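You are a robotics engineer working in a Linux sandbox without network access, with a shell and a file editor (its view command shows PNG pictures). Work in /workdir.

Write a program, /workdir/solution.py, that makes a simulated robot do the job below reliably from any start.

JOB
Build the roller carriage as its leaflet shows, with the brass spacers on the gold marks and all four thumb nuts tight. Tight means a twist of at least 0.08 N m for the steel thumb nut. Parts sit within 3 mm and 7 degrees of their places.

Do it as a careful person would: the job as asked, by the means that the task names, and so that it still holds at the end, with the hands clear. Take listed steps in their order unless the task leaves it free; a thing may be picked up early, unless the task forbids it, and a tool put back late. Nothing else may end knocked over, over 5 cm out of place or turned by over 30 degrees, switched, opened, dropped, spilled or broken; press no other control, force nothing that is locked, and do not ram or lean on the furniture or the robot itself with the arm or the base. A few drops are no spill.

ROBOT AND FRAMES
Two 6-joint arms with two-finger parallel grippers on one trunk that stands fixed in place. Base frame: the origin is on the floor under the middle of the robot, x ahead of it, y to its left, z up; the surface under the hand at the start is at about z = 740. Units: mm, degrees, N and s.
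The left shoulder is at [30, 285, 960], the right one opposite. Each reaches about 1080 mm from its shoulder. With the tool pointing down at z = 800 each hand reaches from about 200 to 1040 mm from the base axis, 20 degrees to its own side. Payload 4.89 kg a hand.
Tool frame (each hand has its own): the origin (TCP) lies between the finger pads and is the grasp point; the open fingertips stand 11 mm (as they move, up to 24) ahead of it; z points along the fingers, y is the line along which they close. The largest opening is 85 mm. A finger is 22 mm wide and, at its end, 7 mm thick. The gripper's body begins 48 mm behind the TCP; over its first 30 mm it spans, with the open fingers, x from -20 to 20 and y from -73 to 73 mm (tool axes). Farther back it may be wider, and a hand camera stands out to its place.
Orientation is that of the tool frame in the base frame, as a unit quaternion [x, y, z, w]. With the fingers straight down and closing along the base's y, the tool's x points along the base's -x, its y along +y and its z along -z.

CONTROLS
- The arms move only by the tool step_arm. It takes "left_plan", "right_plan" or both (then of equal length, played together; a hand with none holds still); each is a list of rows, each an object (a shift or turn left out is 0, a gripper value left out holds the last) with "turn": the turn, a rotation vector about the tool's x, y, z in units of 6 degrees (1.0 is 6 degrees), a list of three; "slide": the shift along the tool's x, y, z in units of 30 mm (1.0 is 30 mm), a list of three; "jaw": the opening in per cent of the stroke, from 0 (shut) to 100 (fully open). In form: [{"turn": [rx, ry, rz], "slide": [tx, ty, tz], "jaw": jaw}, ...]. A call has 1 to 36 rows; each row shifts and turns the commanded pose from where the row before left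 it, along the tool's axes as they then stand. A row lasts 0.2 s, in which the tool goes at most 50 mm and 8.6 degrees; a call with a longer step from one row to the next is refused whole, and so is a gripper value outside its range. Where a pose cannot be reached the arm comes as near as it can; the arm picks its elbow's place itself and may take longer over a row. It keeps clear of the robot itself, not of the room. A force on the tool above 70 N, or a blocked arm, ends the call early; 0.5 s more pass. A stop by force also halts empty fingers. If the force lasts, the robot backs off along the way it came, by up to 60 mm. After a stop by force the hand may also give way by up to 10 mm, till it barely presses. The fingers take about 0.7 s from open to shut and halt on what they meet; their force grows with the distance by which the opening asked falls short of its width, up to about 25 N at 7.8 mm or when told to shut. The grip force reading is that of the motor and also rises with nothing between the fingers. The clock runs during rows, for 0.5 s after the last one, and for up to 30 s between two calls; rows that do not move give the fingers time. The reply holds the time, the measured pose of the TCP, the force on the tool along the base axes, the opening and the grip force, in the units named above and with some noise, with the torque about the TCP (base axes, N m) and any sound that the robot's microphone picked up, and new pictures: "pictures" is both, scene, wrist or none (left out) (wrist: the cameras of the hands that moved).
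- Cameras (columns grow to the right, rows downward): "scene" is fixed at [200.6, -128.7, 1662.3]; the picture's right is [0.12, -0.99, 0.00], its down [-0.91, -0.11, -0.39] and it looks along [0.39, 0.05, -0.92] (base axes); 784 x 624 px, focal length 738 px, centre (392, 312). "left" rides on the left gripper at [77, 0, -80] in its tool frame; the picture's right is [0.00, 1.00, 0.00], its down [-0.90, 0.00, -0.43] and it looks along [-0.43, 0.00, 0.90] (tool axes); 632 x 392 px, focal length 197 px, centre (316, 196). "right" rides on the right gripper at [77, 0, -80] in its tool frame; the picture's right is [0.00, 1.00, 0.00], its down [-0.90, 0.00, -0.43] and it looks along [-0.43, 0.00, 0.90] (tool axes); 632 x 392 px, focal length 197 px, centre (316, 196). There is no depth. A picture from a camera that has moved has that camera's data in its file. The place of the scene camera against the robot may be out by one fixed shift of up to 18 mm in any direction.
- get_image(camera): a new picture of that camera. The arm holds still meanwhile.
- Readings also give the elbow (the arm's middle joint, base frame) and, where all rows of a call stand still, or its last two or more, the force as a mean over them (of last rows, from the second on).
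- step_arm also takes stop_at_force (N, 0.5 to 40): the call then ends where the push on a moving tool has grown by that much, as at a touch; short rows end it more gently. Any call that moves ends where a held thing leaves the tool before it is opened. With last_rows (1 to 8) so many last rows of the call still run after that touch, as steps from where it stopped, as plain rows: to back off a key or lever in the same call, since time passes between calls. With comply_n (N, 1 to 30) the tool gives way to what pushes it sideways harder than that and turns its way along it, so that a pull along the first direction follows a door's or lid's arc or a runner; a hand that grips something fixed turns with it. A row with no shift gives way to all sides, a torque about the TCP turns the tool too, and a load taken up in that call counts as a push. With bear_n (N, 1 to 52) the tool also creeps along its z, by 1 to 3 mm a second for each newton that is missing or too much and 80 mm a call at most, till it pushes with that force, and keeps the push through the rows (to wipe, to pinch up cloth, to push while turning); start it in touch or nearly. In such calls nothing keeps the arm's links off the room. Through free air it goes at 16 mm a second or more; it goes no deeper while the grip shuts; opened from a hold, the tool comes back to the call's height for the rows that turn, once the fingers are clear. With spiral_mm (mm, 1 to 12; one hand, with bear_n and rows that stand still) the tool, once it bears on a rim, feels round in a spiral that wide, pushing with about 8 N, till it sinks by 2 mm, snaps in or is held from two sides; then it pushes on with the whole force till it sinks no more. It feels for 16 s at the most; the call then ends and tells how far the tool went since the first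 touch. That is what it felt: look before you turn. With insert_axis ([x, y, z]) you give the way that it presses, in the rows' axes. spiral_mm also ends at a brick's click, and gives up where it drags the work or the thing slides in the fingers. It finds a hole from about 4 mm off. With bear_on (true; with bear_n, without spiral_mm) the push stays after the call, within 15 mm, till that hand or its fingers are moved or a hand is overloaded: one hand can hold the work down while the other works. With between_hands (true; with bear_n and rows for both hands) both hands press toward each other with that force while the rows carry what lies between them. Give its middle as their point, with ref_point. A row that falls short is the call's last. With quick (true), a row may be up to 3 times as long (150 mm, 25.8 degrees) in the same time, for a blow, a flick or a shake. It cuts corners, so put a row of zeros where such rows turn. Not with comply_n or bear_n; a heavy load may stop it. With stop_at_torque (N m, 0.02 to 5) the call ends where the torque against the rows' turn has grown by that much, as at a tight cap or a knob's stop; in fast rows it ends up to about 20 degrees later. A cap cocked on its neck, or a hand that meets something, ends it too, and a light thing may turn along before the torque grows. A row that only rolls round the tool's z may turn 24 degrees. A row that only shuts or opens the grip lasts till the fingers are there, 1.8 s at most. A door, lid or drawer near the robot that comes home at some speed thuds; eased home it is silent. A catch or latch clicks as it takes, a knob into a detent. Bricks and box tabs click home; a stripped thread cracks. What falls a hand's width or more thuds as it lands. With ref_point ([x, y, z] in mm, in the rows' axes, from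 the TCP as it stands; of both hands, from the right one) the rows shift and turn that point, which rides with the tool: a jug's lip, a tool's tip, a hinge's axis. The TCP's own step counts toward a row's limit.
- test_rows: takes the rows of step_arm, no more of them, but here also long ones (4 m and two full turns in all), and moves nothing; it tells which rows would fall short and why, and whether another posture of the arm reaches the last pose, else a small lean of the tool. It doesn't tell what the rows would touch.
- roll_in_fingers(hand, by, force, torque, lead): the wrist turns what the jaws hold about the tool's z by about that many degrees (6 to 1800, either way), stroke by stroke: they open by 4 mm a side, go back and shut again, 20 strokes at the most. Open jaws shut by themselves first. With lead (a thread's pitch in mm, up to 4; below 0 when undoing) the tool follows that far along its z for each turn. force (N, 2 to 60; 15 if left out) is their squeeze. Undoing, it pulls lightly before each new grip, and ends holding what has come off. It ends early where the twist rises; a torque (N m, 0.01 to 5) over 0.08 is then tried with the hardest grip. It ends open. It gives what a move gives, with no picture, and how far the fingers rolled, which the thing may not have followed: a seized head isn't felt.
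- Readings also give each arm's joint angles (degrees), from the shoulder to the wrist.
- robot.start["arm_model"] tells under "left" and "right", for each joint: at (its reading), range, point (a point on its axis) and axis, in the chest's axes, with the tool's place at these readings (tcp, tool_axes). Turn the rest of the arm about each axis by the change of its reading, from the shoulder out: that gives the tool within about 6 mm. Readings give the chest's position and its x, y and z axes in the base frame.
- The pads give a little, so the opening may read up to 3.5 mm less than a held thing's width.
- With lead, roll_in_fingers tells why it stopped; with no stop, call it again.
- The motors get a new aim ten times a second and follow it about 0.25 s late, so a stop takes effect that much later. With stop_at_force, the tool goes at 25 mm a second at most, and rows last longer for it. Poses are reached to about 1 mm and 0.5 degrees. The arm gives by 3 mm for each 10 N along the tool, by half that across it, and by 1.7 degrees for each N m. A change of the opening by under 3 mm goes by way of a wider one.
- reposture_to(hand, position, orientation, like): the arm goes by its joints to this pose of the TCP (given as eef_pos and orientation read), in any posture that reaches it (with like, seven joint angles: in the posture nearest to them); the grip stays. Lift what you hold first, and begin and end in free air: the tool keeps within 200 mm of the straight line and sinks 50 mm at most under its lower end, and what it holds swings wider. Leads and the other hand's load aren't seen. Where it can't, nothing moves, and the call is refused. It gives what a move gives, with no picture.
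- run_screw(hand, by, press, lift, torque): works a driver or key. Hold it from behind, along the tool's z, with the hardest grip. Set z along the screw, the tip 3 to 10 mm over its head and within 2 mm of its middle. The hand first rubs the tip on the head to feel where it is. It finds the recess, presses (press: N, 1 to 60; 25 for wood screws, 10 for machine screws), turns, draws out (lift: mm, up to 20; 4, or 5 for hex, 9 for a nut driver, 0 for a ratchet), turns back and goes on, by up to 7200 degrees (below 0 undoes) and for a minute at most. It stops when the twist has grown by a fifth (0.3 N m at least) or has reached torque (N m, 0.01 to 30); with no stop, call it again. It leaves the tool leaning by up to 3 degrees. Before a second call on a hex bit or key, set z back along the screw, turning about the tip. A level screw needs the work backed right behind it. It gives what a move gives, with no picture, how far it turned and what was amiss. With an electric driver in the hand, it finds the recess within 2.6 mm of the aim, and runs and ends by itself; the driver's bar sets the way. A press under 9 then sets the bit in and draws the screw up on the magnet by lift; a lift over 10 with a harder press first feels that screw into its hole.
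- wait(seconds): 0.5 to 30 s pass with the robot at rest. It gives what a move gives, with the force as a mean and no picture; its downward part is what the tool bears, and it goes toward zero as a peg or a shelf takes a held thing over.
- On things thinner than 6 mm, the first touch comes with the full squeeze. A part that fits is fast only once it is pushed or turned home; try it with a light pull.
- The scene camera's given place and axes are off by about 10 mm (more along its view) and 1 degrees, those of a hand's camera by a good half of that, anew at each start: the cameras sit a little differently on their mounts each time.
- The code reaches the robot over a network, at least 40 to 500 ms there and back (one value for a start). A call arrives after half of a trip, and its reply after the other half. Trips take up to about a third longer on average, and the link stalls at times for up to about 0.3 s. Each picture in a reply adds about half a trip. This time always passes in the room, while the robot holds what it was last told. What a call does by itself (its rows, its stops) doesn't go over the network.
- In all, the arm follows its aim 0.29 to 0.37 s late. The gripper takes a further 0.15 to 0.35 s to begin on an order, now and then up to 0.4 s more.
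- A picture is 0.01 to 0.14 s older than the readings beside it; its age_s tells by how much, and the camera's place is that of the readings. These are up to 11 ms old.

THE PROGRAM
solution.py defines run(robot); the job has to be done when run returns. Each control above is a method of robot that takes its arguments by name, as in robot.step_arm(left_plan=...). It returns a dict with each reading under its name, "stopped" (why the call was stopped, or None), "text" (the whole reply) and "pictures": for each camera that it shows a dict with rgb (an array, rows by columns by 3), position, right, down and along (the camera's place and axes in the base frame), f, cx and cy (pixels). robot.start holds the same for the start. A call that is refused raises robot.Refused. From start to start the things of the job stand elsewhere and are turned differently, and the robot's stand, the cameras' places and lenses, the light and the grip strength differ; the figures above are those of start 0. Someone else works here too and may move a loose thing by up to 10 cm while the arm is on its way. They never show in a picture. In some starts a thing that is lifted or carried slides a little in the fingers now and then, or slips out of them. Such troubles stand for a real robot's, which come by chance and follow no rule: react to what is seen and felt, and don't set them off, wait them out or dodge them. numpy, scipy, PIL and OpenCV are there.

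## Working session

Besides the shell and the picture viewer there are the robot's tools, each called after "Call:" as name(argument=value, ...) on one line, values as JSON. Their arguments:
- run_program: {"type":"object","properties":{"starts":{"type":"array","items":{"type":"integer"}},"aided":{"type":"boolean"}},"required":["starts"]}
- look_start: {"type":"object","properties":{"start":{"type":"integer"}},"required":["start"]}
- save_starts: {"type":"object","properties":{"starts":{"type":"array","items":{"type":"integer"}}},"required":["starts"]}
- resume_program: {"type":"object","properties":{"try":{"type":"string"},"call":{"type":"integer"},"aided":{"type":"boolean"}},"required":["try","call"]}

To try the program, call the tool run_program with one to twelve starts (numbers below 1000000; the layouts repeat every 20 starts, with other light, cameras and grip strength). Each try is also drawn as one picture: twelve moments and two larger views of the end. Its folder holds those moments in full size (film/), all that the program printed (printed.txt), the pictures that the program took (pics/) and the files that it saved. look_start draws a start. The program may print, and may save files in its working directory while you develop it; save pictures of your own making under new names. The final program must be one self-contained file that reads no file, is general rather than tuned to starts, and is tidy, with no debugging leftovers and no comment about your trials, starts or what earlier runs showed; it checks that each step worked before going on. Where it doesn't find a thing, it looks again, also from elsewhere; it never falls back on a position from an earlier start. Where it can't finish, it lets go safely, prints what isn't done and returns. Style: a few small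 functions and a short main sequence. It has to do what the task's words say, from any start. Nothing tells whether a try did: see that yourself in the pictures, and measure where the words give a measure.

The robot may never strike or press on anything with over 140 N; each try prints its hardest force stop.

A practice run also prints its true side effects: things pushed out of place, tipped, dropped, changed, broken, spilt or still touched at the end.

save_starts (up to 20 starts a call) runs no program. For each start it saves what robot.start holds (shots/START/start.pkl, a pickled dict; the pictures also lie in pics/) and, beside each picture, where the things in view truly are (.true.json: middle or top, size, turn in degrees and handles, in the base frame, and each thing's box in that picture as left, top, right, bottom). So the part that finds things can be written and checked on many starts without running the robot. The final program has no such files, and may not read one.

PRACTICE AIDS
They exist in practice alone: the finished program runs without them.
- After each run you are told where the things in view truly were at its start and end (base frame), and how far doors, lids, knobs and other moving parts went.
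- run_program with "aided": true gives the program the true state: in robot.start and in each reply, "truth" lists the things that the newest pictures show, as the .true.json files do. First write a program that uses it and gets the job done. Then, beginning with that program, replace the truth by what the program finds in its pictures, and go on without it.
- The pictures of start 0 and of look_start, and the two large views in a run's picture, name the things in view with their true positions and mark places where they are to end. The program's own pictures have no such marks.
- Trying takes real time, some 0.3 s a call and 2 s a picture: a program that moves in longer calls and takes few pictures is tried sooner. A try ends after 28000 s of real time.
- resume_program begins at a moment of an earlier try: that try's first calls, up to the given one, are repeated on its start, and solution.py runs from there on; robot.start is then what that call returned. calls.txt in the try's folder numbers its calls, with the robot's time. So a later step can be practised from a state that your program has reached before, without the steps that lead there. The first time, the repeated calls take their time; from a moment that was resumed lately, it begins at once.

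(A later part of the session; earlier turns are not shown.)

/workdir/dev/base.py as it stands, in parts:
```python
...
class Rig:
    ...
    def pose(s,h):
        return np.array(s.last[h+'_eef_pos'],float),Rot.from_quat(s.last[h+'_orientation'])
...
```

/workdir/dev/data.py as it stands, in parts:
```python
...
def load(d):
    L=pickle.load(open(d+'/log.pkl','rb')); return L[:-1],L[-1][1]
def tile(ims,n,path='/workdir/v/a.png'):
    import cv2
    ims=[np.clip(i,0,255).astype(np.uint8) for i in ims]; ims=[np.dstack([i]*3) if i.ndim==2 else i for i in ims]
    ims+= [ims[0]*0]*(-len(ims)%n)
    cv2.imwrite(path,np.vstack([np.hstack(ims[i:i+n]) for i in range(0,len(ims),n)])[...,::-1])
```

View /workdir/v/a.png

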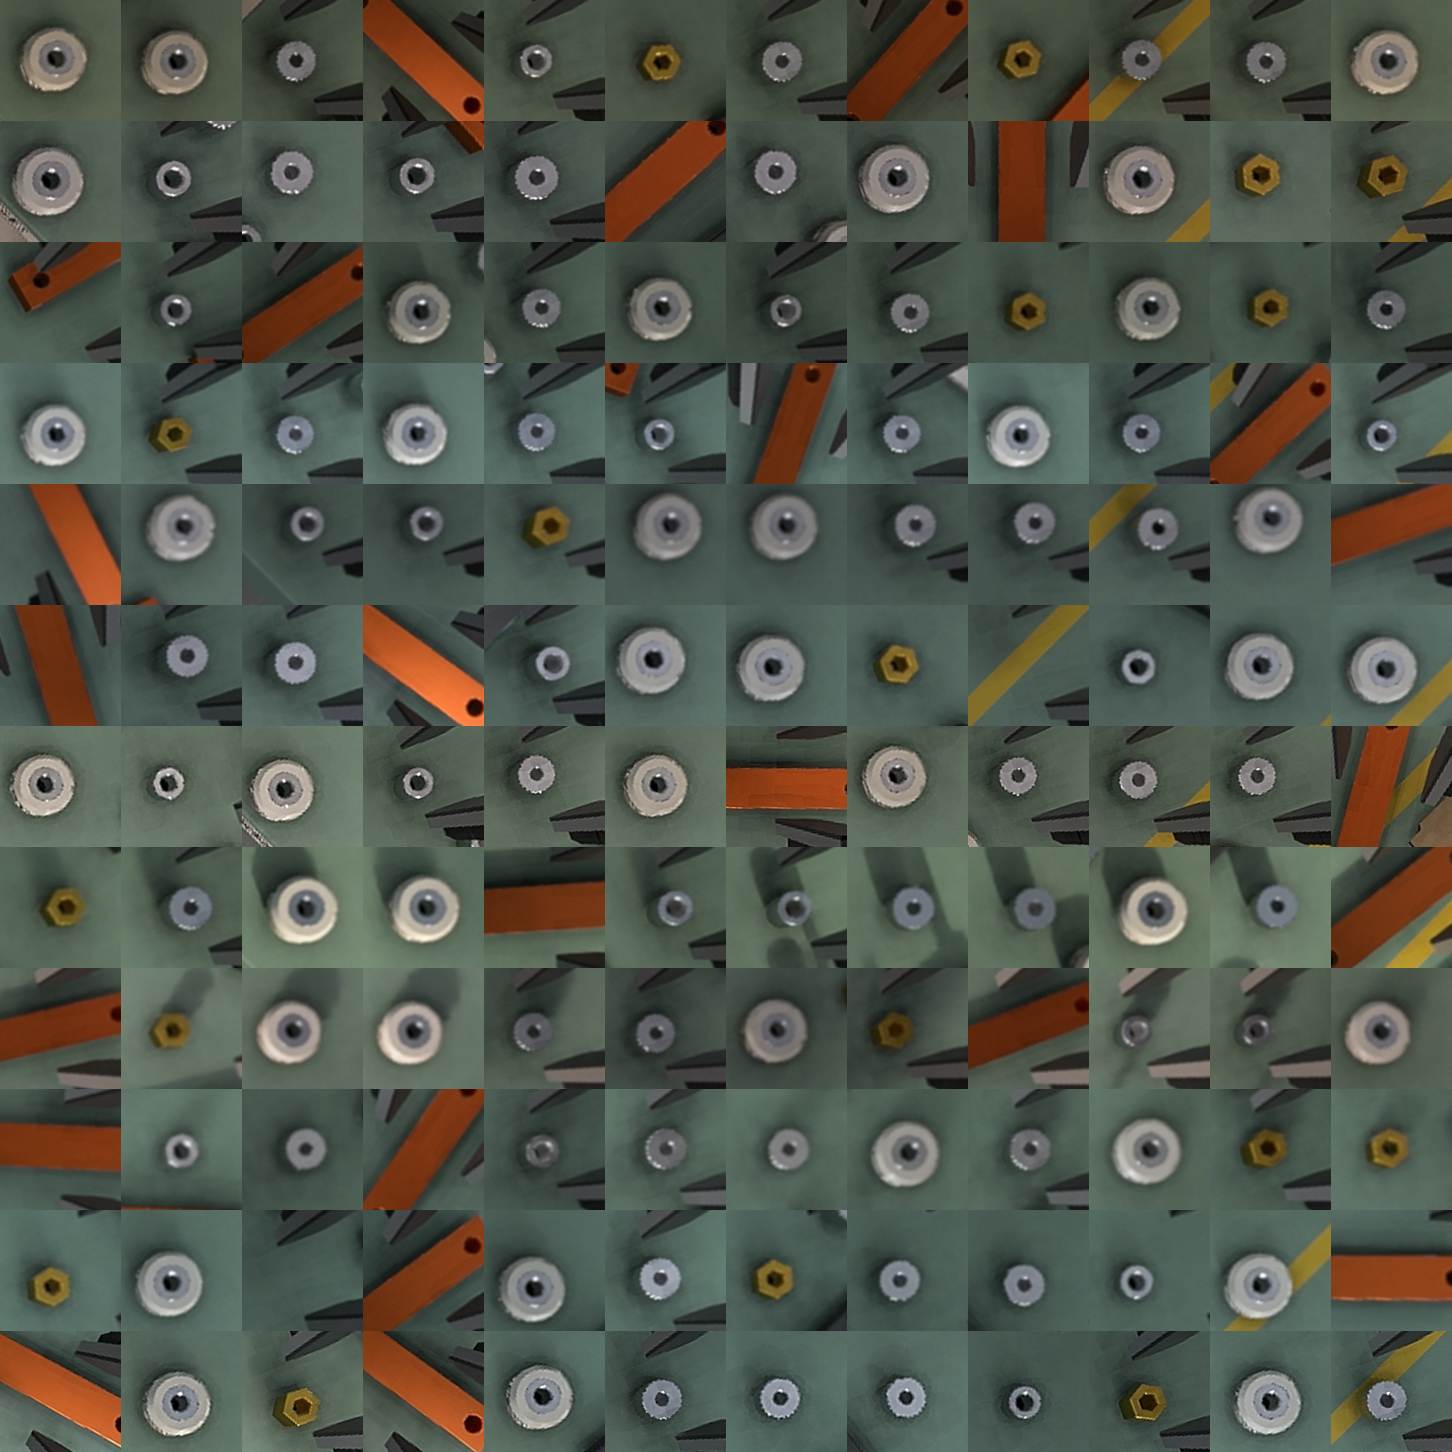

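```bash
cd /workdir; cat > dev/vision.py <<'E'
from dataclasses import dataclass

import cv2
import numpy as np
from scipy import ndimage
from scipy.optimize import least_squares
from scipy.spatial.transform import Rotation

# ---------------------------------------------------------------- the kit (mm, degrees)

NOMINAL_BENCH_Z = 740.0
PLATE_HALF = np.array([58.0, 62.0])
PLATE_THICKNESS = 10.0
STUDS = np.array([[-34.0, -40.0], [-34.0, 40.0], [34.0, -40.0], [34.0, 40.0]])  # plain pair, then gold pair
STUD_TOP = 60.0
GOLD_RADIUS = 13.0
UP = np.array([0.0, 0.0, 1.0])


def heading(degrees):
    """Level unit vector(s) at that angle from the base's x."""
    angle = np.radians(degrees)
    return np.stack([np.cos(angle), np.sin(angle)], axis=-1)


def turned(xy, degrees):
    c, s = heading(degrees)
    return np.asarray(xy) @ np.array([[c, s], [-s, c]])


def bearing(xy):
    return np.degrees(np.arctan2(xy[1], xy[0]))


def wrapped(degrees, period=360.0):
    return (degrees + period / 2) % period - period / 2


def raised(xy, z):
    """Level coordinates with a height added."""
    xy = np.asarray(xy, float)
    return np.concatenate([xy, np.broadcast_to(z, xy.shape[:-1])[..., None]], axis=-1)


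def distance(a, b):
    return np.linalg.norm(np.asarray(a)[..., :2] - np.asarray(b)[..., :2], axis=-1)


@dataclass
class Edge:
    """A closed edge of a top face: points, outward normals, and whether it gets brighter outward."""
    points: np.ndarray
    normals: np.ndarray
    brightens: bool = False
    depth: float = 0.0


def circle(radius, centre=(0.0, 0.0), **traits):
    normals = heading(np.linspace(0, 360, int(12 + 4 * radius), endpoint=False))
    return Edge(centre + radius * normals, normals, **traits)


def polygon(apothems, half_sides, **traits):
    points, normals = [], []
    for k, (apothem, half) in enumerate(zip(apothems, half_sides)):
        angle = 360 * k / len(apothems)
        along = np.linspace(-0.85 * half, 0.85 * half, int(5 + half / 2))
        points.append(apothem * heading(angle) + np.outer(along, heading(angle + 90)))
        normals.append(np.tile(heading(angle), (len(along), 1)))
    return Edge(np.vstack(points), np.vstack(normals), **traits)


@dataclass(eq=False)
class Kind:
    name: str
    width: float     # between the fingers
    height: float
    radius: float    # of its footprint; a bar's, about the line between its holes
    symmetry: float  # the turn that maps it on itself; 0 if it is round
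    edges: list


ROUND = Kind("round spacer", 16, 12, 8, 0, [circle(4.2, brightens=True), circle(7.8)])
BRASS = Kind("brass spacer", 17, 12, 10, 60, [circle(4.2, brightens=True), polygon([8.3] * 6, [4.4] * 6)])
ROLLER = Kind("guide roller", 32, 12, 16, 0, [circle(4.2, brightens=True), circle(9.0), circle(15.8, depth=2.5)])
BAR = Kind("bridge bar", 22, 9, 15, 180, [circle(4.5, (0, -40), brightens=True), circle(4.5, (0, 40), brightens=True),
                                         polygon([11, 52] * 2, [52, 11] * 2)])
NUT = Kind("thumb nut", 19.7, 14, 10, 0, [circle(3.1, brightens=True), circle(9.6)])
PLATE_RIM = polygon(np.tile(PLATE_HALF, 2), np.tile(PLATE_HALF[::-1], 2), brightens=True, depth=1.0)
GOLD_MARKS = [circle(GOLD_RADIUS, stud) for stud in STUDS[2:]]


# ---------------------------------------------------------------- seeing

BENCH_RGB = np.array([95.0, 122.0, 107.0])
OPPONENT = np.array([[0.3, -1.5, 0.0], [0.5, 1.5, 1.0], [0.2, 0.0, -1.0]])


def greenness(rgb):
    """About 1 on the bench, lit or shaded, 0 on grey things and below 0 on warm ones."""
    return (rgb[..., 1] - 0.7 * rgb[..., 0] - 0.3 * rgb[..., 2]) / (rgb.sum(-1) + 10) / 0.07


def warmth(rgb):
    """About 0 on grey things, 0.3 on gold and 0.5 on orange."""
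    return (rgb[..., 0] - rgb[..., 2]) / (rgb.sum(-1) + 10)


def is_bench(rgb):
    return (greenness(rgb) > 0.45) & (warmth(rgb) < 0.08)


def white_balanced(rgb):
    """The picture scaled so that the green bench has its usual colour."""
    rgb = rgb.astype(np.float32)
    soft = cv2.blur(rgb, (5, 5))[::4, ::4].reshape(-1, 3)
    soft = soft[(warmth(soft) < 0.1) & (soft[:, 1] > 35)]
    green = greenness(soft)
    bench = soft[green >= np.percentile(green, 95) - 0.35]
    return rgb * (BENCH_RGB / np.median(bench, axis=0)).astype(np.float32)


class View:
    """A hand picture with the camera's pose. mount: its shift from the TCP and its twist, in its own axes."""

    def __init__(self, picture, tcp, mount):
        self.rgb = white_balanced(picture["rgb"])
        self.focal = picture["f"]
        self.centre = np.array([picture["cx"], picture["cy"]]) - 0.5
        self.stated_axes = np.array([picture["right"], picture["down"], picture["along"]]).T
        self.tcp = np.array(tcp, float)
        self.remount(mount)

    def remount(self, mount):
        self.eye = self.tcp + self.stated_axes @ mount[:3]
        self.axes = self.stated_axes @ Rotation.from_rotvec(mount[3:], degrees=True).as_matrix()

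    def pixels(self, points):
        local = (points - self.eye) @ self.axes
        return self.centre + self.focal * local[..., :2] / np.maximum(local[..., 2:], 1e-3)

    def on_plane(self, pixels, z):
        rays = raised((pixels - self.centre) / self.focal, 1.0) @ self.axes.T
        return self.eye[:2] + rays[..., :2] * ((z - self.eye[2]) / rays[..., 2])[..., None]

    def colours(self, points):
        """The colours seen at a list or grid of points; black outside the picture."""
        uv = np.clip(self.pixels(points), -9, 9999).astype(np.float32).reshape(len(points), -1, 2)
        return cv2.remap(self.rgb, uv, None, cv2.INTER_CUBIC).clip(0).reshape(points.shape)

    def from_above(self, centre, z, half, cell):
        """A square of the level plane at z, redrawn as a map: its colours and their coordinates."""
        steps = np.arange(-half, half + cell / 2, cell)
        xy = np.stack(np.meshgrid(centre[0] + steps, centre[1] + steps), axis=-1)
        return self.colours(raised(xy, z)), xy


def trace(view, points, normals, reach, brightens):
    """How far along each normal the picture's edge lies from its point; NaN where there is none."""
    cell = 0.1 if reach < 3 else 0.3
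    steps = np.arange(-reach - 8 * cell, reach + 8.5 * cell, cell)
    rgb = view.colours(points[:, None] + raised(normals, 0.0)[:, None] * steps[:, None])
    slope = ndimage.gaussian_filter1d(rgb, 3, axis=1, order=1)[:, 8:-8] / cell
    strength = slope @ OPPONENT[:, 0] if brightens else np.linalg.norm(slope @ OPPONENT, axis=2)
    peak = strength.argmax(axis=1)
    clear = (peak > 0) & (peak < strength.shape[1] - 1) & (strength.max(axis=1) > 4) & (rgb.sum(2).min(1) > 0)
    return np.where(clear, steps[8:-8][peak], np.nan)


def placed(edge, view, xy, yaw, z):
    """The edge's points and normals in the base frame. Of the plate, it is the outline as the camera sees it."""
    points, normals = xy + turned(edge.points, yaw), turned(edge.normals, yaw)
    depth = edge.depth
    if edge is PLATE_RIM:
        depth = np.where(((view.eye[:2] - points) * normals).sum(1) > 0, PLATE_THICKNESS - depth, depth)
    return raised(points, z - depth), normals


@dataclass(eq=False)
class Sighting:
    xy: np.ndarray
    yaw: float
    support: float      # the share of its edges that the picture shows where they should be
    growth: np.ndarray  # by how much each edge looks wider than it should
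    kind: Kind = None


def fit(view, edges, xy, yaw, z, reaches=(2.5, 1.5, 1.0)):
    """Shift and turn a top face at height z till its edges lie on those of the picture."""
    xy, growth = np.array(xy, float), np.zeros(len(edges))
    for reach in reaches:
        rows, gaps = [], []
        for k, edge in enumerate(edges):
            points, normals = placed(edge, view, xy, yaw, z)
            lever = (turned(points[:, :2] - xy, 90) * normals).sum(1) * np.radians(1)
            rows.append(np.column_stack([normals, lever, np.tile(np.eye(len(edges))[k], (len(points), 1))]))
            gaps.append(trace(view, points, normals, reach, edge.brightens))
        rows, gaps = np.vstack(rows), np.nan_to_num(np.concatenate(gaps), nan=1e3)
        stiffness, change = np.diag([0.1, 0.1, 1e-4] + [2.0] * len(edges)), np.zeros(rows.shape[1])
        for scale in np.geomspace(reach, reach / 3, 6):
            weighted = rows.T / (1 + ((gaps - rows @ change) / scale) ** 2) ** 2
            change = np.linalg.solve(weighted @ rows + stiffness, weighted @ gaps)
        xy, yaw, growth = xy + change[:2], yaw + change[2], change[3:]
    pixel = np.linalg.norm(view.eye - raised(xy, z)) / view.focal
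    return Sighting(xy, yaw, np.mean(abs(gaps - rows @ change) < 0.15 + 0.25 * pixel), growth)


def fit_plate(view, xy, yaw, bench_z):
    return fit(view, [PLATE_RIM], xy, yaw, bench_z + PLATE_THICKNESS, reaches=(7, 4, 2, 1.2))


def find_plate(view, bench_z, former_yaw=None):
    """The black plate anywhere in the picture, or None. Its yaw points to the gold marks."""
    top, cell = bench_z + PLATE_THICKNESS, 3
    rgb, xy = view.from_above(view.tcp, top, 450, cell)
    bench = is_bench(rgb).astype(np.float32)
    black = (1 - bench) * (rgb[..., 1] < BENCH_RGB[1]) * (rgb[..., 1] > 0) * (warmth(rgb) < 0.1)
    window = xy[:67, :67] - xy[33, 33]
    guesses = []
    for yaw in range(0, 90, 5):
        out = abs(turned(window, -yaw)).max(-1) - PLATE_HALF.mean()
        inside, around = out < -4, (out > 4) & (out < 14)
        score = cv2.filter2D(black, -1, inside / inside.sum()) * cv2.filter2D(bench, -1, around / around.sum())
        guesses.append((score.max(), yaw, xy.reshape(-1, 2)[score.argmax()]))
    score, yaw, middle = max(guesses)
    plate = max((fit_plate(view, middle, yaw + turn, bench_z) for turn in (0, 90)),
                key=lambda seen: seen.support - 0.1 * abs(seen.growth[0]))
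    if score < 0.25 or plate.support < 0.45:
        return None
    if former_yaw is not None:
        plate.yaw = former_yaw + wrapped(plate.yaw - former_yaw, 180)
        return plate
    rings = plate.xy + turned(STUDS[:, None] + circle(0.7 * GOLD_RADIUS).points, plate.yaw)
    gold = (warmth(view.colours(raised(rings, top))) > 0.12).reshape(2, -1).mean(1)
    plate.yaw += 180 * (gold[0] > gold[1])
    return plate if abs(gold[0] - gold[1]) > 0.35 else None


def calibrate(views, plate, mount, bench_z):
    """Solve the camera's mount and the bench's height from several views of the plate."""
    guess = solution = np.r_[mount, bench_z, plate.xy, plate.yaw]
    leeway = np.r_[[8] * 3, [2] * 3, 5, [1e3] * 3]

    def misfit(state, marks):
        gaps = [(state - guess) / leeway * 0.2]
        for view, edge, found, pixels in marks:
            view.remount(state[:6])
            points, normals = placed(edge, view, state[7:9], state[9], state[6] + PLATE_THICKNESS)
            seen = view.on_plane(pixels, points[found, 2])
            gaps.append(((seen - points[found, :2]) * normals[found]).sum(1))
        return np.concatenate(gaps)

    for reaches in ((20, 12, 7, 4), (3, 1.5), (1.5,)):
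        marks, top = [], solution[6] + PLATE_THICKNESS
        for view in views:
            view.remount(solution[:6])
            seen = fit(view, [PLATE_RIM], solution[7:9], solution[9], top, reaches)
            for edge in [PLATE_RIM] + GOLD_MARKS:
                points, normals = placed(edge, view, seen.xy, seen.yaw, top)
                gaps = trace(view, points, normals, 1.5 * reaches[-1], edge.brightens)
                found = ~np.isnan(gaps)
                marks.append((view, edge, found, view.pixels((points + raised(normals * gaps[:, None], 0.0))[found])))
        result = least_squares(misfit, solution, args=(marks,), loss="cauchy", f_scale=reaches[-1] / 5)
        solution = result.x
    return solution, np.median(abs(result.fun)), marks, result.fun[10:]
E
cat > dev/t2.py <<'E'
from vision import *; from data import *
import time
np.set_printoptions(suppress=True,precision=2,linewidth=160)
CAL={}; RES=[]
for d in RUNS:
    L,T=load(d); r=L[0][1]; p=r['pictures']['right']; A=np.array([p['right'],p['down'],p['along']]).T
    m0=np.r_[(p['position']-r['right_eef_pos'])@A,0,0,0]
    V=lambda r,m=m0:View(r['pictures']['right'],r['right_eef_pos'],m)
    P=[t for t in T if 'plate' in t['name']][0]; t=time.time()
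    found=[find_plate(V(r),740) for tag,r in L[:3]]
    pl=found[2]; t1=time.time()
    vs=[V(r) for tag,r in L if tag=='cal']
    s,e,marks,fun=calibrate(vs,pl,m0,740)
    print(d[-7:],[None if f is None else (round(float(distance(f.xy,P['centre']))),round(wrapped(f.yaw-P['yaw'])),round(float(f.support),2)) for f in found],s[:6]-m0,s[6:]-[740,*P['centre'][:2],s[9]-wrapped(s[9]-P['yaw'])],round(e,3),f'{t1-t:.1f} {time.time()-t1:.1f}')
    F=[fit_plate(v,s[7:9],s[9],s[6]) for v in vs]
    print('      dev',np.array([distance(f.xy,s[7:9]) for f in F]),'gr',np.array([f.growth[0] for f in F]),'sup',min(f.support for f in F).round(2))
    CAL[d]=s; i=0
    for v,edge,fo,px in marks:
        n=fo.sum(); pts,nr=placed(edge,v,s[7:9],s[9],s[6]+10)
        tn=((v.eye[:2]-pts[:,:2])*nr).sum(1)/(v.eye[2]-750)
        RES.append(np.c_[tn[fo],fun[i:i+n],np.full(n,edge is PLATE_RIM)]); i+=n
R=np.vstack(RES)
for a in np.arange(-1,.7,.1):
    k=(R[:,0]>a)&(R[:,0]<a+.1)&(R[:,2]==1)
    if k.sum()>5: print(round(a+.05,2),k.sum(),np.percentile(R[k,1],[25,50,75]))
print(np.percentile(R[R[:,2]==0,1],[25,50,75]))
pickle.dump(CAL,open('v/cal.pkl','wb'))
E
python3 dev/t2.py
```

```text
_start1 [(2, 0, 0.63), (1, 0, 0.84), (2, 0, 0.75)] [-0.65  2.73 -1.43  0.07 -0.03  0.27] [ 0.17 -0.01 -0.32 -0.04] 0.245 0.6 0.7
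      dev [0.24 0.24 0.43 0.31 0.31 0.26 0.09 0.05] gr [ 0.02 -0.19 -0.36  0.01 -0.21 -0.19 -0.17  0.05] sup 0.69Traceback (most recent call last):
  File "/workdir/dev/t2.py", line 13, in <module>
    s,e,marks,fun=calibrate(vs,pl,m0,740)
                  ~~~~~~~~~^^^^^^^^^^^^^^
  File "/workdir/dev/vision.py", line 241, in calibrate
    guess = solution = np.r_[mount, bench_z, plate.xy, plate.yaw]
                                             ^^^^^^^^
AttributeError: 'NoneType' object has no attribute 'xy'
```

```bash
cd /workdir && ls -la . dev runs && cat dev/vision.py
```

```text
.:
total 44
drwxr-xr-x  8 agent agent 4096 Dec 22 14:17 .
drwxr-xr-x 22 root  root  4096 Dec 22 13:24 ..
drwxr-xr-x  2 agent agent 4096 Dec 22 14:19 dev
drwxr-xr-x  2 agent agent 4096 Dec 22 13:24 pics
drwxr-xr-x 20 agent agent 4096 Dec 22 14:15 runs
drwxr-xr-x 22 agent agent 4096 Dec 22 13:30 shots
-rw-r--r--  1 agent agent 4982 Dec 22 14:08 solution.py
drwxr-xr-x  3 agent agent 4096 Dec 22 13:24 start0
drwxr-xr-x  2 agent agent 4096 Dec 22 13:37 v

dev:
total 56
drwxr-xr-x 2 agent agent  4096 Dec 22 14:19 .
drwxr-xr-x 8 agent agent  4096 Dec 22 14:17 ..
-rw-r--r-- 1 agent agent  2726 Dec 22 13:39 base.py
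-rw-r--r-- 1 agent agent   770 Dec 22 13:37 cal0.py
-rw-r--r-- 1 agent agent  1878 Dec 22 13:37 cal1.py
-rw-r--r-- 1 agent agent   660 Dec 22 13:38 cal2.py
-rw-r--r-- 1 agent agent   507 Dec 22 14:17 data.py
-rw-r--r-- 1 agent agent  1008 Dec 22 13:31 look.py
-rw-r--r-- 1 agent agent   269 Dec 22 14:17 t1.py
-rw-r--r-- 1 agent agent  1584 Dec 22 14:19 t2.py
-rw-r--r-- 1 agent agent  1729 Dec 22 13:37 vis0.py
-rw-r--r-- 1 agent agent 11747 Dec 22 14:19 vision.py

runs:
total 80
drwxr-xr-x 20 agent agent 4096 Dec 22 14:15 .
drwxr-xr-x  8 agent agent 4096 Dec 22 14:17 ..
drwxr-xr-x  3 agent agent 4096 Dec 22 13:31 002_start1
drwxr-xr-x  4 agent agent 4096 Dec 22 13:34 003_start0
drwxr-xr-x  4 agent agent 4096 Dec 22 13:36 004_start0
drwxr-xr-x  4 agent agent 4096 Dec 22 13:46 005_start0
drwxr-xr-x  4 agent agent 4096 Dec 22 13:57 006_start0
drwxr-xr-x  4 agent agent 4096 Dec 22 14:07 007_start0
drwxr-xr-x  4 agent agent 4096 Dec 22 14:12 008_start1
drwxr-xr-x  4 agent agent 4096 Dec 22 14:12 008_start12
drwxr-xr-x  4 agent agent 4096 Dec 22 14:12 008_start13
drwxr-xr-x  4 agent agent 4096 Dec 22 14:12 008_start6
drwxr-xr-x  4 agent agent 4096 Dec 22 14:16 009_start11
drwxr-xr-x  4 agent agent 4096 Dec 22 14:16 009_start16
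drwxr-xr-x  4 agent agent 4096 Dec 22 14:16 009_start18
drwxr-xr-x  4 agent agent 4096 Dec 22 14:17 009_start2
drwxr-xr-x  4 agent agent 4096 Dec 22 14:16 009_start3
drwxr-xr-x  4 agent agent 4096 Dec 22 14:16 009_start4
drwxr-xr-x  4 agent agent 4096 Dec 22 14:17 009_start5
drwxr-xr-x  4 agent agent 4096 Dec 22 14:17 009_start9
from dataclasses import dataclass

import cv2
import numpy as np
from scipy import ndimage
from scipy.optimize import least_squares
from scipy.spatial.transform import Rotation

# ---------------------------------------------------------------- the kit (mm, degrees)

NOMINAL_BENCH_Z = 740.0
PLATE_HALF = np.array([58.0, 62.0])
PLATE_THICKNESS = 10.0
STUDS = np.array([[-34.0, -40.0], [-34.0, 40.0], [34.0, -40.0], [34.0, 40.0]])  # plain pair, then gold pair
STUD_TOP = 60.0
GOLD_RADIUS = 13.0
UP = np.array([0.0, 0.0, 1.0])


def heading(degrees):
    """Level unit vector(s) at that angle from the base's x."""
    angle = np.radians(degrees)
    return np.stack([np.cos(angle), np.sin(angle)], axis=-1)


def turned(xy, degrees):
    c, s = heading(degrees)
    return np.asarray(xy) @ np.array([[c, s], [-s, c]])


def bearing(xy):
    return np.degrees(np.arctan2(xy[1], xy[0]))


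def wrapped(degrees, period=360.0):
    return (degrees + period / 2) % period - period / 2


def raised(xy, z):
    """Level coordinates with a height added."""
    xy = np.asarray(xy, float)
    return np.concatenate([xy, np.broadcast_to(z, xy.shape[:-1])[..., None]], axis=-1)


def distance(a, b):
    return np.linalg.norm(np.asarray(a)[..., :2] - np.asarray(b)[..., :2], axis=-1)


@dataclass
class Edge:
    """A closed edge of a top face: points, outward normals, and whether it gets brighter outward."""
    points: np.ndarray
    normals: np.ndarray
    brightens: bool = False
    depth: float = 0.0


def circle(radius, centre=(0.0, 0.0), **traits):
    normals = heading(np.linspace(0, 360, int(12 + 4 * radius), endpoint=False))
    return Edge(centre + radius * normals, normals, **traits)


def polygon(apothems, half_sides, **traits):
    points, normals = [], []
    for k, (apothem, half) in enumerate(zip(apothems, half_sides)):
        angle = 360 * k / len(apothems)
        along = np.linspace(-0.85 * half, 0.85 * half, int(5 + half / 2))
        points.append(apothem * heading(angle) + np.outer(along, heading(angle + 90)))
        normals.append(np.tile(heading(angle), (len(along), 1)))
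    return Edge(np.vstack(points), np.vstack(normals), **traits)


@dataclass(eq=False)
class Kind:
    name: str
    width: float     # between the fingers
    height: float
    radius: float    # of its footprint; a bar's, about the line between its holes
    symmetry: float  # the turn that maps it on itself; 0 if it is round
    edges: list


ROUND = Kind("round spacer", 16, 12, 8, 0, [circle(4.2, brightens=True), circle(7.8)])
BRASS = Kind("brass spacer", 17, 12, 10, 60, [circle(4.2, brightens=True), polygon([8.3] * 6, [4.4] * 6)])
ROLLER = Kind("guide roller", 32, 12, 16, 0, [circle(4.2, brightens=True), circle(9.0), circle(15.8, depth=2.5)])
BAR = Kind("bridge bar", 22, 9, 15, 180, [circle(4.5, (0, -40), brightens=True), circle(4.5, (0, 40), brightens=True),
                                         polygon([11, 52] * 2, [52, 11] * 2)])
NUT = Kind("thumb nut", 19.7, 14, 10, 0, [circle(3.1, brightens=True), circle(9.6)])
PLATE_RIM = polygon(np.tile(PLATE_HALF, 2), np.tile(PLATE_HALF[::-1], 2), brightens=True, depth=1.0)
GOLD_MARKS = [circle(GOLD_RADIUS, stud) for stud in STUDS[2:]]


# ---------------------------------------------------------------- seeing

BENCH_RGB = np.array([95.0, 122.0, 107.0])
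OPPONENT = np.array([[0.3, -1.5, 0.0], [0.5, 1.5, 1.0], [0.2, 0.0, -1.0]])


def greenness(rgb):
    """About 1 on the bench, lit or shaded, 0 on grey things and below 0 on warm ones."""
    return (rgb[..., 1] - 0.7 * rgb[..., 0] - 0.3 * rgb[..., 2]) / (rgb.sum(-1) + 10) / 0.07


def warmth(rgb):
    """About 0 on grey things, 0.3 on gold and 0.5 on orange."""
    return (rgb[..., 0] - rgb[..., 2]) / (rgb.sum(-1) + 10)


def is_bench(rgb):
    return (greenness(rgb) > 0.45) & (warmth(rgb) < 0.08)


def white_balanced(rgb):
    """The picture scaled so that the green bench has its usual colour."""
    rgb = rgb.astype(np.float32)
    soft = cv2.blur(rgb, (5, 5))[::4, ::4].reshape(-1, 3)
    soft = soft[(warmth(soft) < 0.1) & (soft[:, 1] > 35)]
    green = greenness(soft)
    bench = soft[green >= np.percentile(green, 95) - 0.35]
    return rgb * (BENCH_RGB / np.median(bench, axis=0)).astype(np.float32)


class View:
    """A hand picture with the camera's pose. mount: its shift from the TCP and its twist, in its own axes."""

    def __init__(self, picture, tcp, mount):
        self.rgb = white_balanced(picture["rgb"])
        self.focal = picture["f"]
        self.centre = np.array([picture["cx"], picture["cy"]]) - 0.5
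        self.stated_axes = np.array([picture["right"], picture["down"], picture["along"]]).T
        self.tcp = np.array(tcp, float)
        self.remount(mount)

    def remount(self, mount):
        self.eye = self.tcp + self.stated_axes @ mount[:3]
        self.axes = self.stated_axes @ Rotation.from_rotvec(mount[3:], degrees=True).as_matrix()

    def pixels(self, points):
        local = (points - self.eye) @ self.axes
        return self.centre + self.focal * local[..., :2] / np.maximum(local[..., 2:], 1e-3)

    def on_plane(self, pixels, z):
        rays = raised((pixels - self.centre) / self.focal, 1.0) @ self.axes.T
        return self.eye[:2] + rays[..., :2] * ((z - self.eye[2]) / rays[..., 2])[..., None]

    def colours(self, points):
        """The colours seen at a list or grid of points; black outside the picture."""
        uv = np.clip(self.pixels(points), -9, 9999).astype(np.float32).reshape(len(points), -1, 2)
        return cv2.remap(self.rgb, uv, None, cv2.INTER_CUBIC).clip(0).reshape(points.shape)

    def from_above(self, centre, z, half, cell):
        """A square of the level plane at z, redrawn as a map: its colours and their coordinates."""
        steps = np.arange(-half, half + cell / 2, cell)
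        xy = np.stack(np.meshgrid(centre[0] + steps, centre[1] + steps), axis=-1)
        return self.colours(raised(xy, z)), xy


def trace(view, points, normals, reach, brightens):
    """How far along each normal the picture's edge lies from its point; NaN where there is none."""
    cell = 0.1 if reach < 3 else 0.3
    steps = np.arange(-reach - 8 * cell, reach + 8.5 * cell, cell)
    rgb = view.colours(points[:, None] + raised(normals, 0.0)[:, None] * steps[:, None])
    slope = ndimage.gaussian_filter1d(rgb, 3, axis=1, order=1)[:, 8:-8] / cell
    strength = slope @ OPPONENT[:, 0] if brightens else np.linalg.norm(slope @ OPPONENT, axis=2)
    peak = strength.argmax(axis=1)
    clear = (peak > 0) & (peak < strength.shape[1] - 1) & (strength.max(axis=1) > 4) & (rgb.sum(2).min(1) > 0)
    return np.where(clear, steps[8:-8][peak], np.nan)


def placed(edge, view, xy, yaw, z):
    """The edge's points and normals in the base frame. Of the plate, it is the outline as the camera sees it."""
    points, normals = xy + turned(edge.points, yaw), turned(edge.normals, yaw)
    depth = edge.depth
    if edge is PLATE_RIM:
        depth = np.where(((view.eye[:2] - points) * normals).sum(1) > 0, PLATE_THICKNESS - depth, depth)
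    return raised(points, z - depth), normals


@dataclass(eq=False)
class Sighting:
    xy: np.ndarray
    yaw: float
    support: float      # the share of its edges that the picture shows where they should be
    growth: np.ndarray  # by how much each edge looks wider than it should
    kind: Kind = None


def fit(view, edges, xy, yaw, z, reaches=(2.5, 1.5, 1.0)):
    """Shift and turn a top face at height z till its edges lie on those of the picture."""
    xy, growth = np.array(xy, float), np.zeros(len(edges))
    for reach in reaches:
        rows, gaps = [], []
        for k, edge in enumerate(edges):
            points, normals = placed(edge, view, xy, yaw, z)
            lever = (turned(points[:, :2] - xy, 90) * normals).sum(1) * np.radians(1)
            rows.append(np.column_stack([normals, lever, np.tile(np.eye(len(edges))[k], (len(points), 1))]))
            gaps.append(trace(view, points, normals, reach, edge.brightens))
        rows, gaps = np.vstack(rows), np.nan_to_num(np.concatenate(gaps), nan=1e3)
        stiffness, change = np.diag([0.1, 0.1, 1e-4] + [2.0] * len(edges)), np.zeros(rows.shape[1])
        for scale in np.geomspace(reach, reach / 3, 6):
            weighted = rows.T / (1 + ((gaps - rows @ change) / scale) ** 2) ** 2
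            change = np.linalg.solve(weighted @ rows + stiffness, weighted @ gaps)
        xy, yaw, growth = xy + change[:2], yaw + change[2], change[3:]
    pixel = np.linalg.norm(view.eye - raised(xy, z)) / view.focal
    return Sighting(xy, yaw, np.mean(abs(gaps - rows @ change) < 0.15 + 0.25 * pixel), growth)


def fit_plate(view, xy, yaw, bench_z):
    return fit(view, [PLATE_RIM], xy, yaw, bench_z + PLATE_THICKNESS, reaches=(7, 4, 2, 1.2))


def find_plate(view, bench_z, former_yaw=None):
    """The black plate anywhere in the picture, or None. Its yaw points to the gold marks."""
    top, cell = bench_z + PLATE_THICKNESS, 3
    rgb, xy = view.from_above(view.tcp, top, 450, cell)
    bench = is_bench(rgb).astype(np.float32)
    black = (1 - bench) * (rgb[..., 1] < BENCH_RGB[1]) * (rgb[..., 1] > 0) * (warmth(rgb) < 0.1)
    window = xy[:67, :67] - xy[33, 33]
    guesses = []
    for yaw in range(0, 90, 5):
        out = abs(turned(window, -yaw)).max(-1) - PLATE_HALF.mean()
        inside, around = out < -4, (out > 4) & (out < 14)
        score = cv2.filter2D(black, -1, inside / inside.sum()) * cv2.filter2D(bench, -1, around / around.sum())
        guesses.append((score.max(), yaw, xy.reshape(-1, 2)[score.argmax()]))
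    score, yaw, middle = max(guesses)
    plate = max((fit_plate(view, middle, yaw + turn, bench_z) for turn in (0, 90)),
                key=lambda seen: seen.support - 0.1 * abs(seen.growth[0]))
    if score < 0.25 or plate.support < 0.45:
        return None
    if former_yaw is not None:
        plate.yaw = former_yaw + wrapped(plate.yaw - former_yaw, 180)
        return plate
    rings = plate.xy + turned(STUDS[:, None] + circle(0.7 * GOLD_RADIUS).points, plate.yaw)
    gold = (warmth(view.colours(raised(rings, top))) > 0.12).reshape(2, -1).mean(1)
    plate.yaw += 180 * (gold[0] > gold[1])
    return plate if abs(gold[0] - gold[1]) > 0.35 else None


def calibrate(views, plate, mount, bench_z):
    """Solve the camera's mount and the bench's height from several views of the plate."""
    guess = solution = np.r_[mount, bench_z, plate.xy, plate.yaw]
    leeway = np.r_[[8] * 3, [2] * 3, 5, [1e3] * 3]

    def misfit(state, marks):
        gaps = [(state - guess) / leeway * 0.2]
        for view, edge, found, pixels in marks:
            view.remount(state[:6])
            points, normals = placed(edge, view, state[7:9], state[9], state[6] + PLATE_THICKNESS)
            seen = view.on_plane(pixels, points[found, 2])
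            gaps.append(((seen - points[found, :2]) * normals[found]).sum(1))
        return np.concatenate(gaps)

    for reaches in ((20, 12, 7, 4), (3, 1.5), (1.5,)):
        marks, top = [], solution[6] + PLATE_THICKNESS
        for view in views:
            view.remount(solution[:6])
            seen = fit(view, [PLATE_RIM], solution[7:9], solution[9], top, reaches)
            for edge in [PLATE_RIM] + GOLD_MARKS:
                points, normals = placed(edge, view, seen.xy, seen.yaw, top)
                gaps = trace(view, points, normals, 1.5 * reaches[-1], edge.brightens)
                found = ~np.isnan(gaps)
                marks.append((view, edge, found, view.pixels((points + raised(normals * gaps[:, None], 0.0))[found])))
        result = least_squares(misfit, solution, args=(marks,), loss="cauchy", f_scale=reaches[-1] / 5)
        solution = result.x
    return solution, np.median(abs(result.fun)), marks, result.fun[10:]
```

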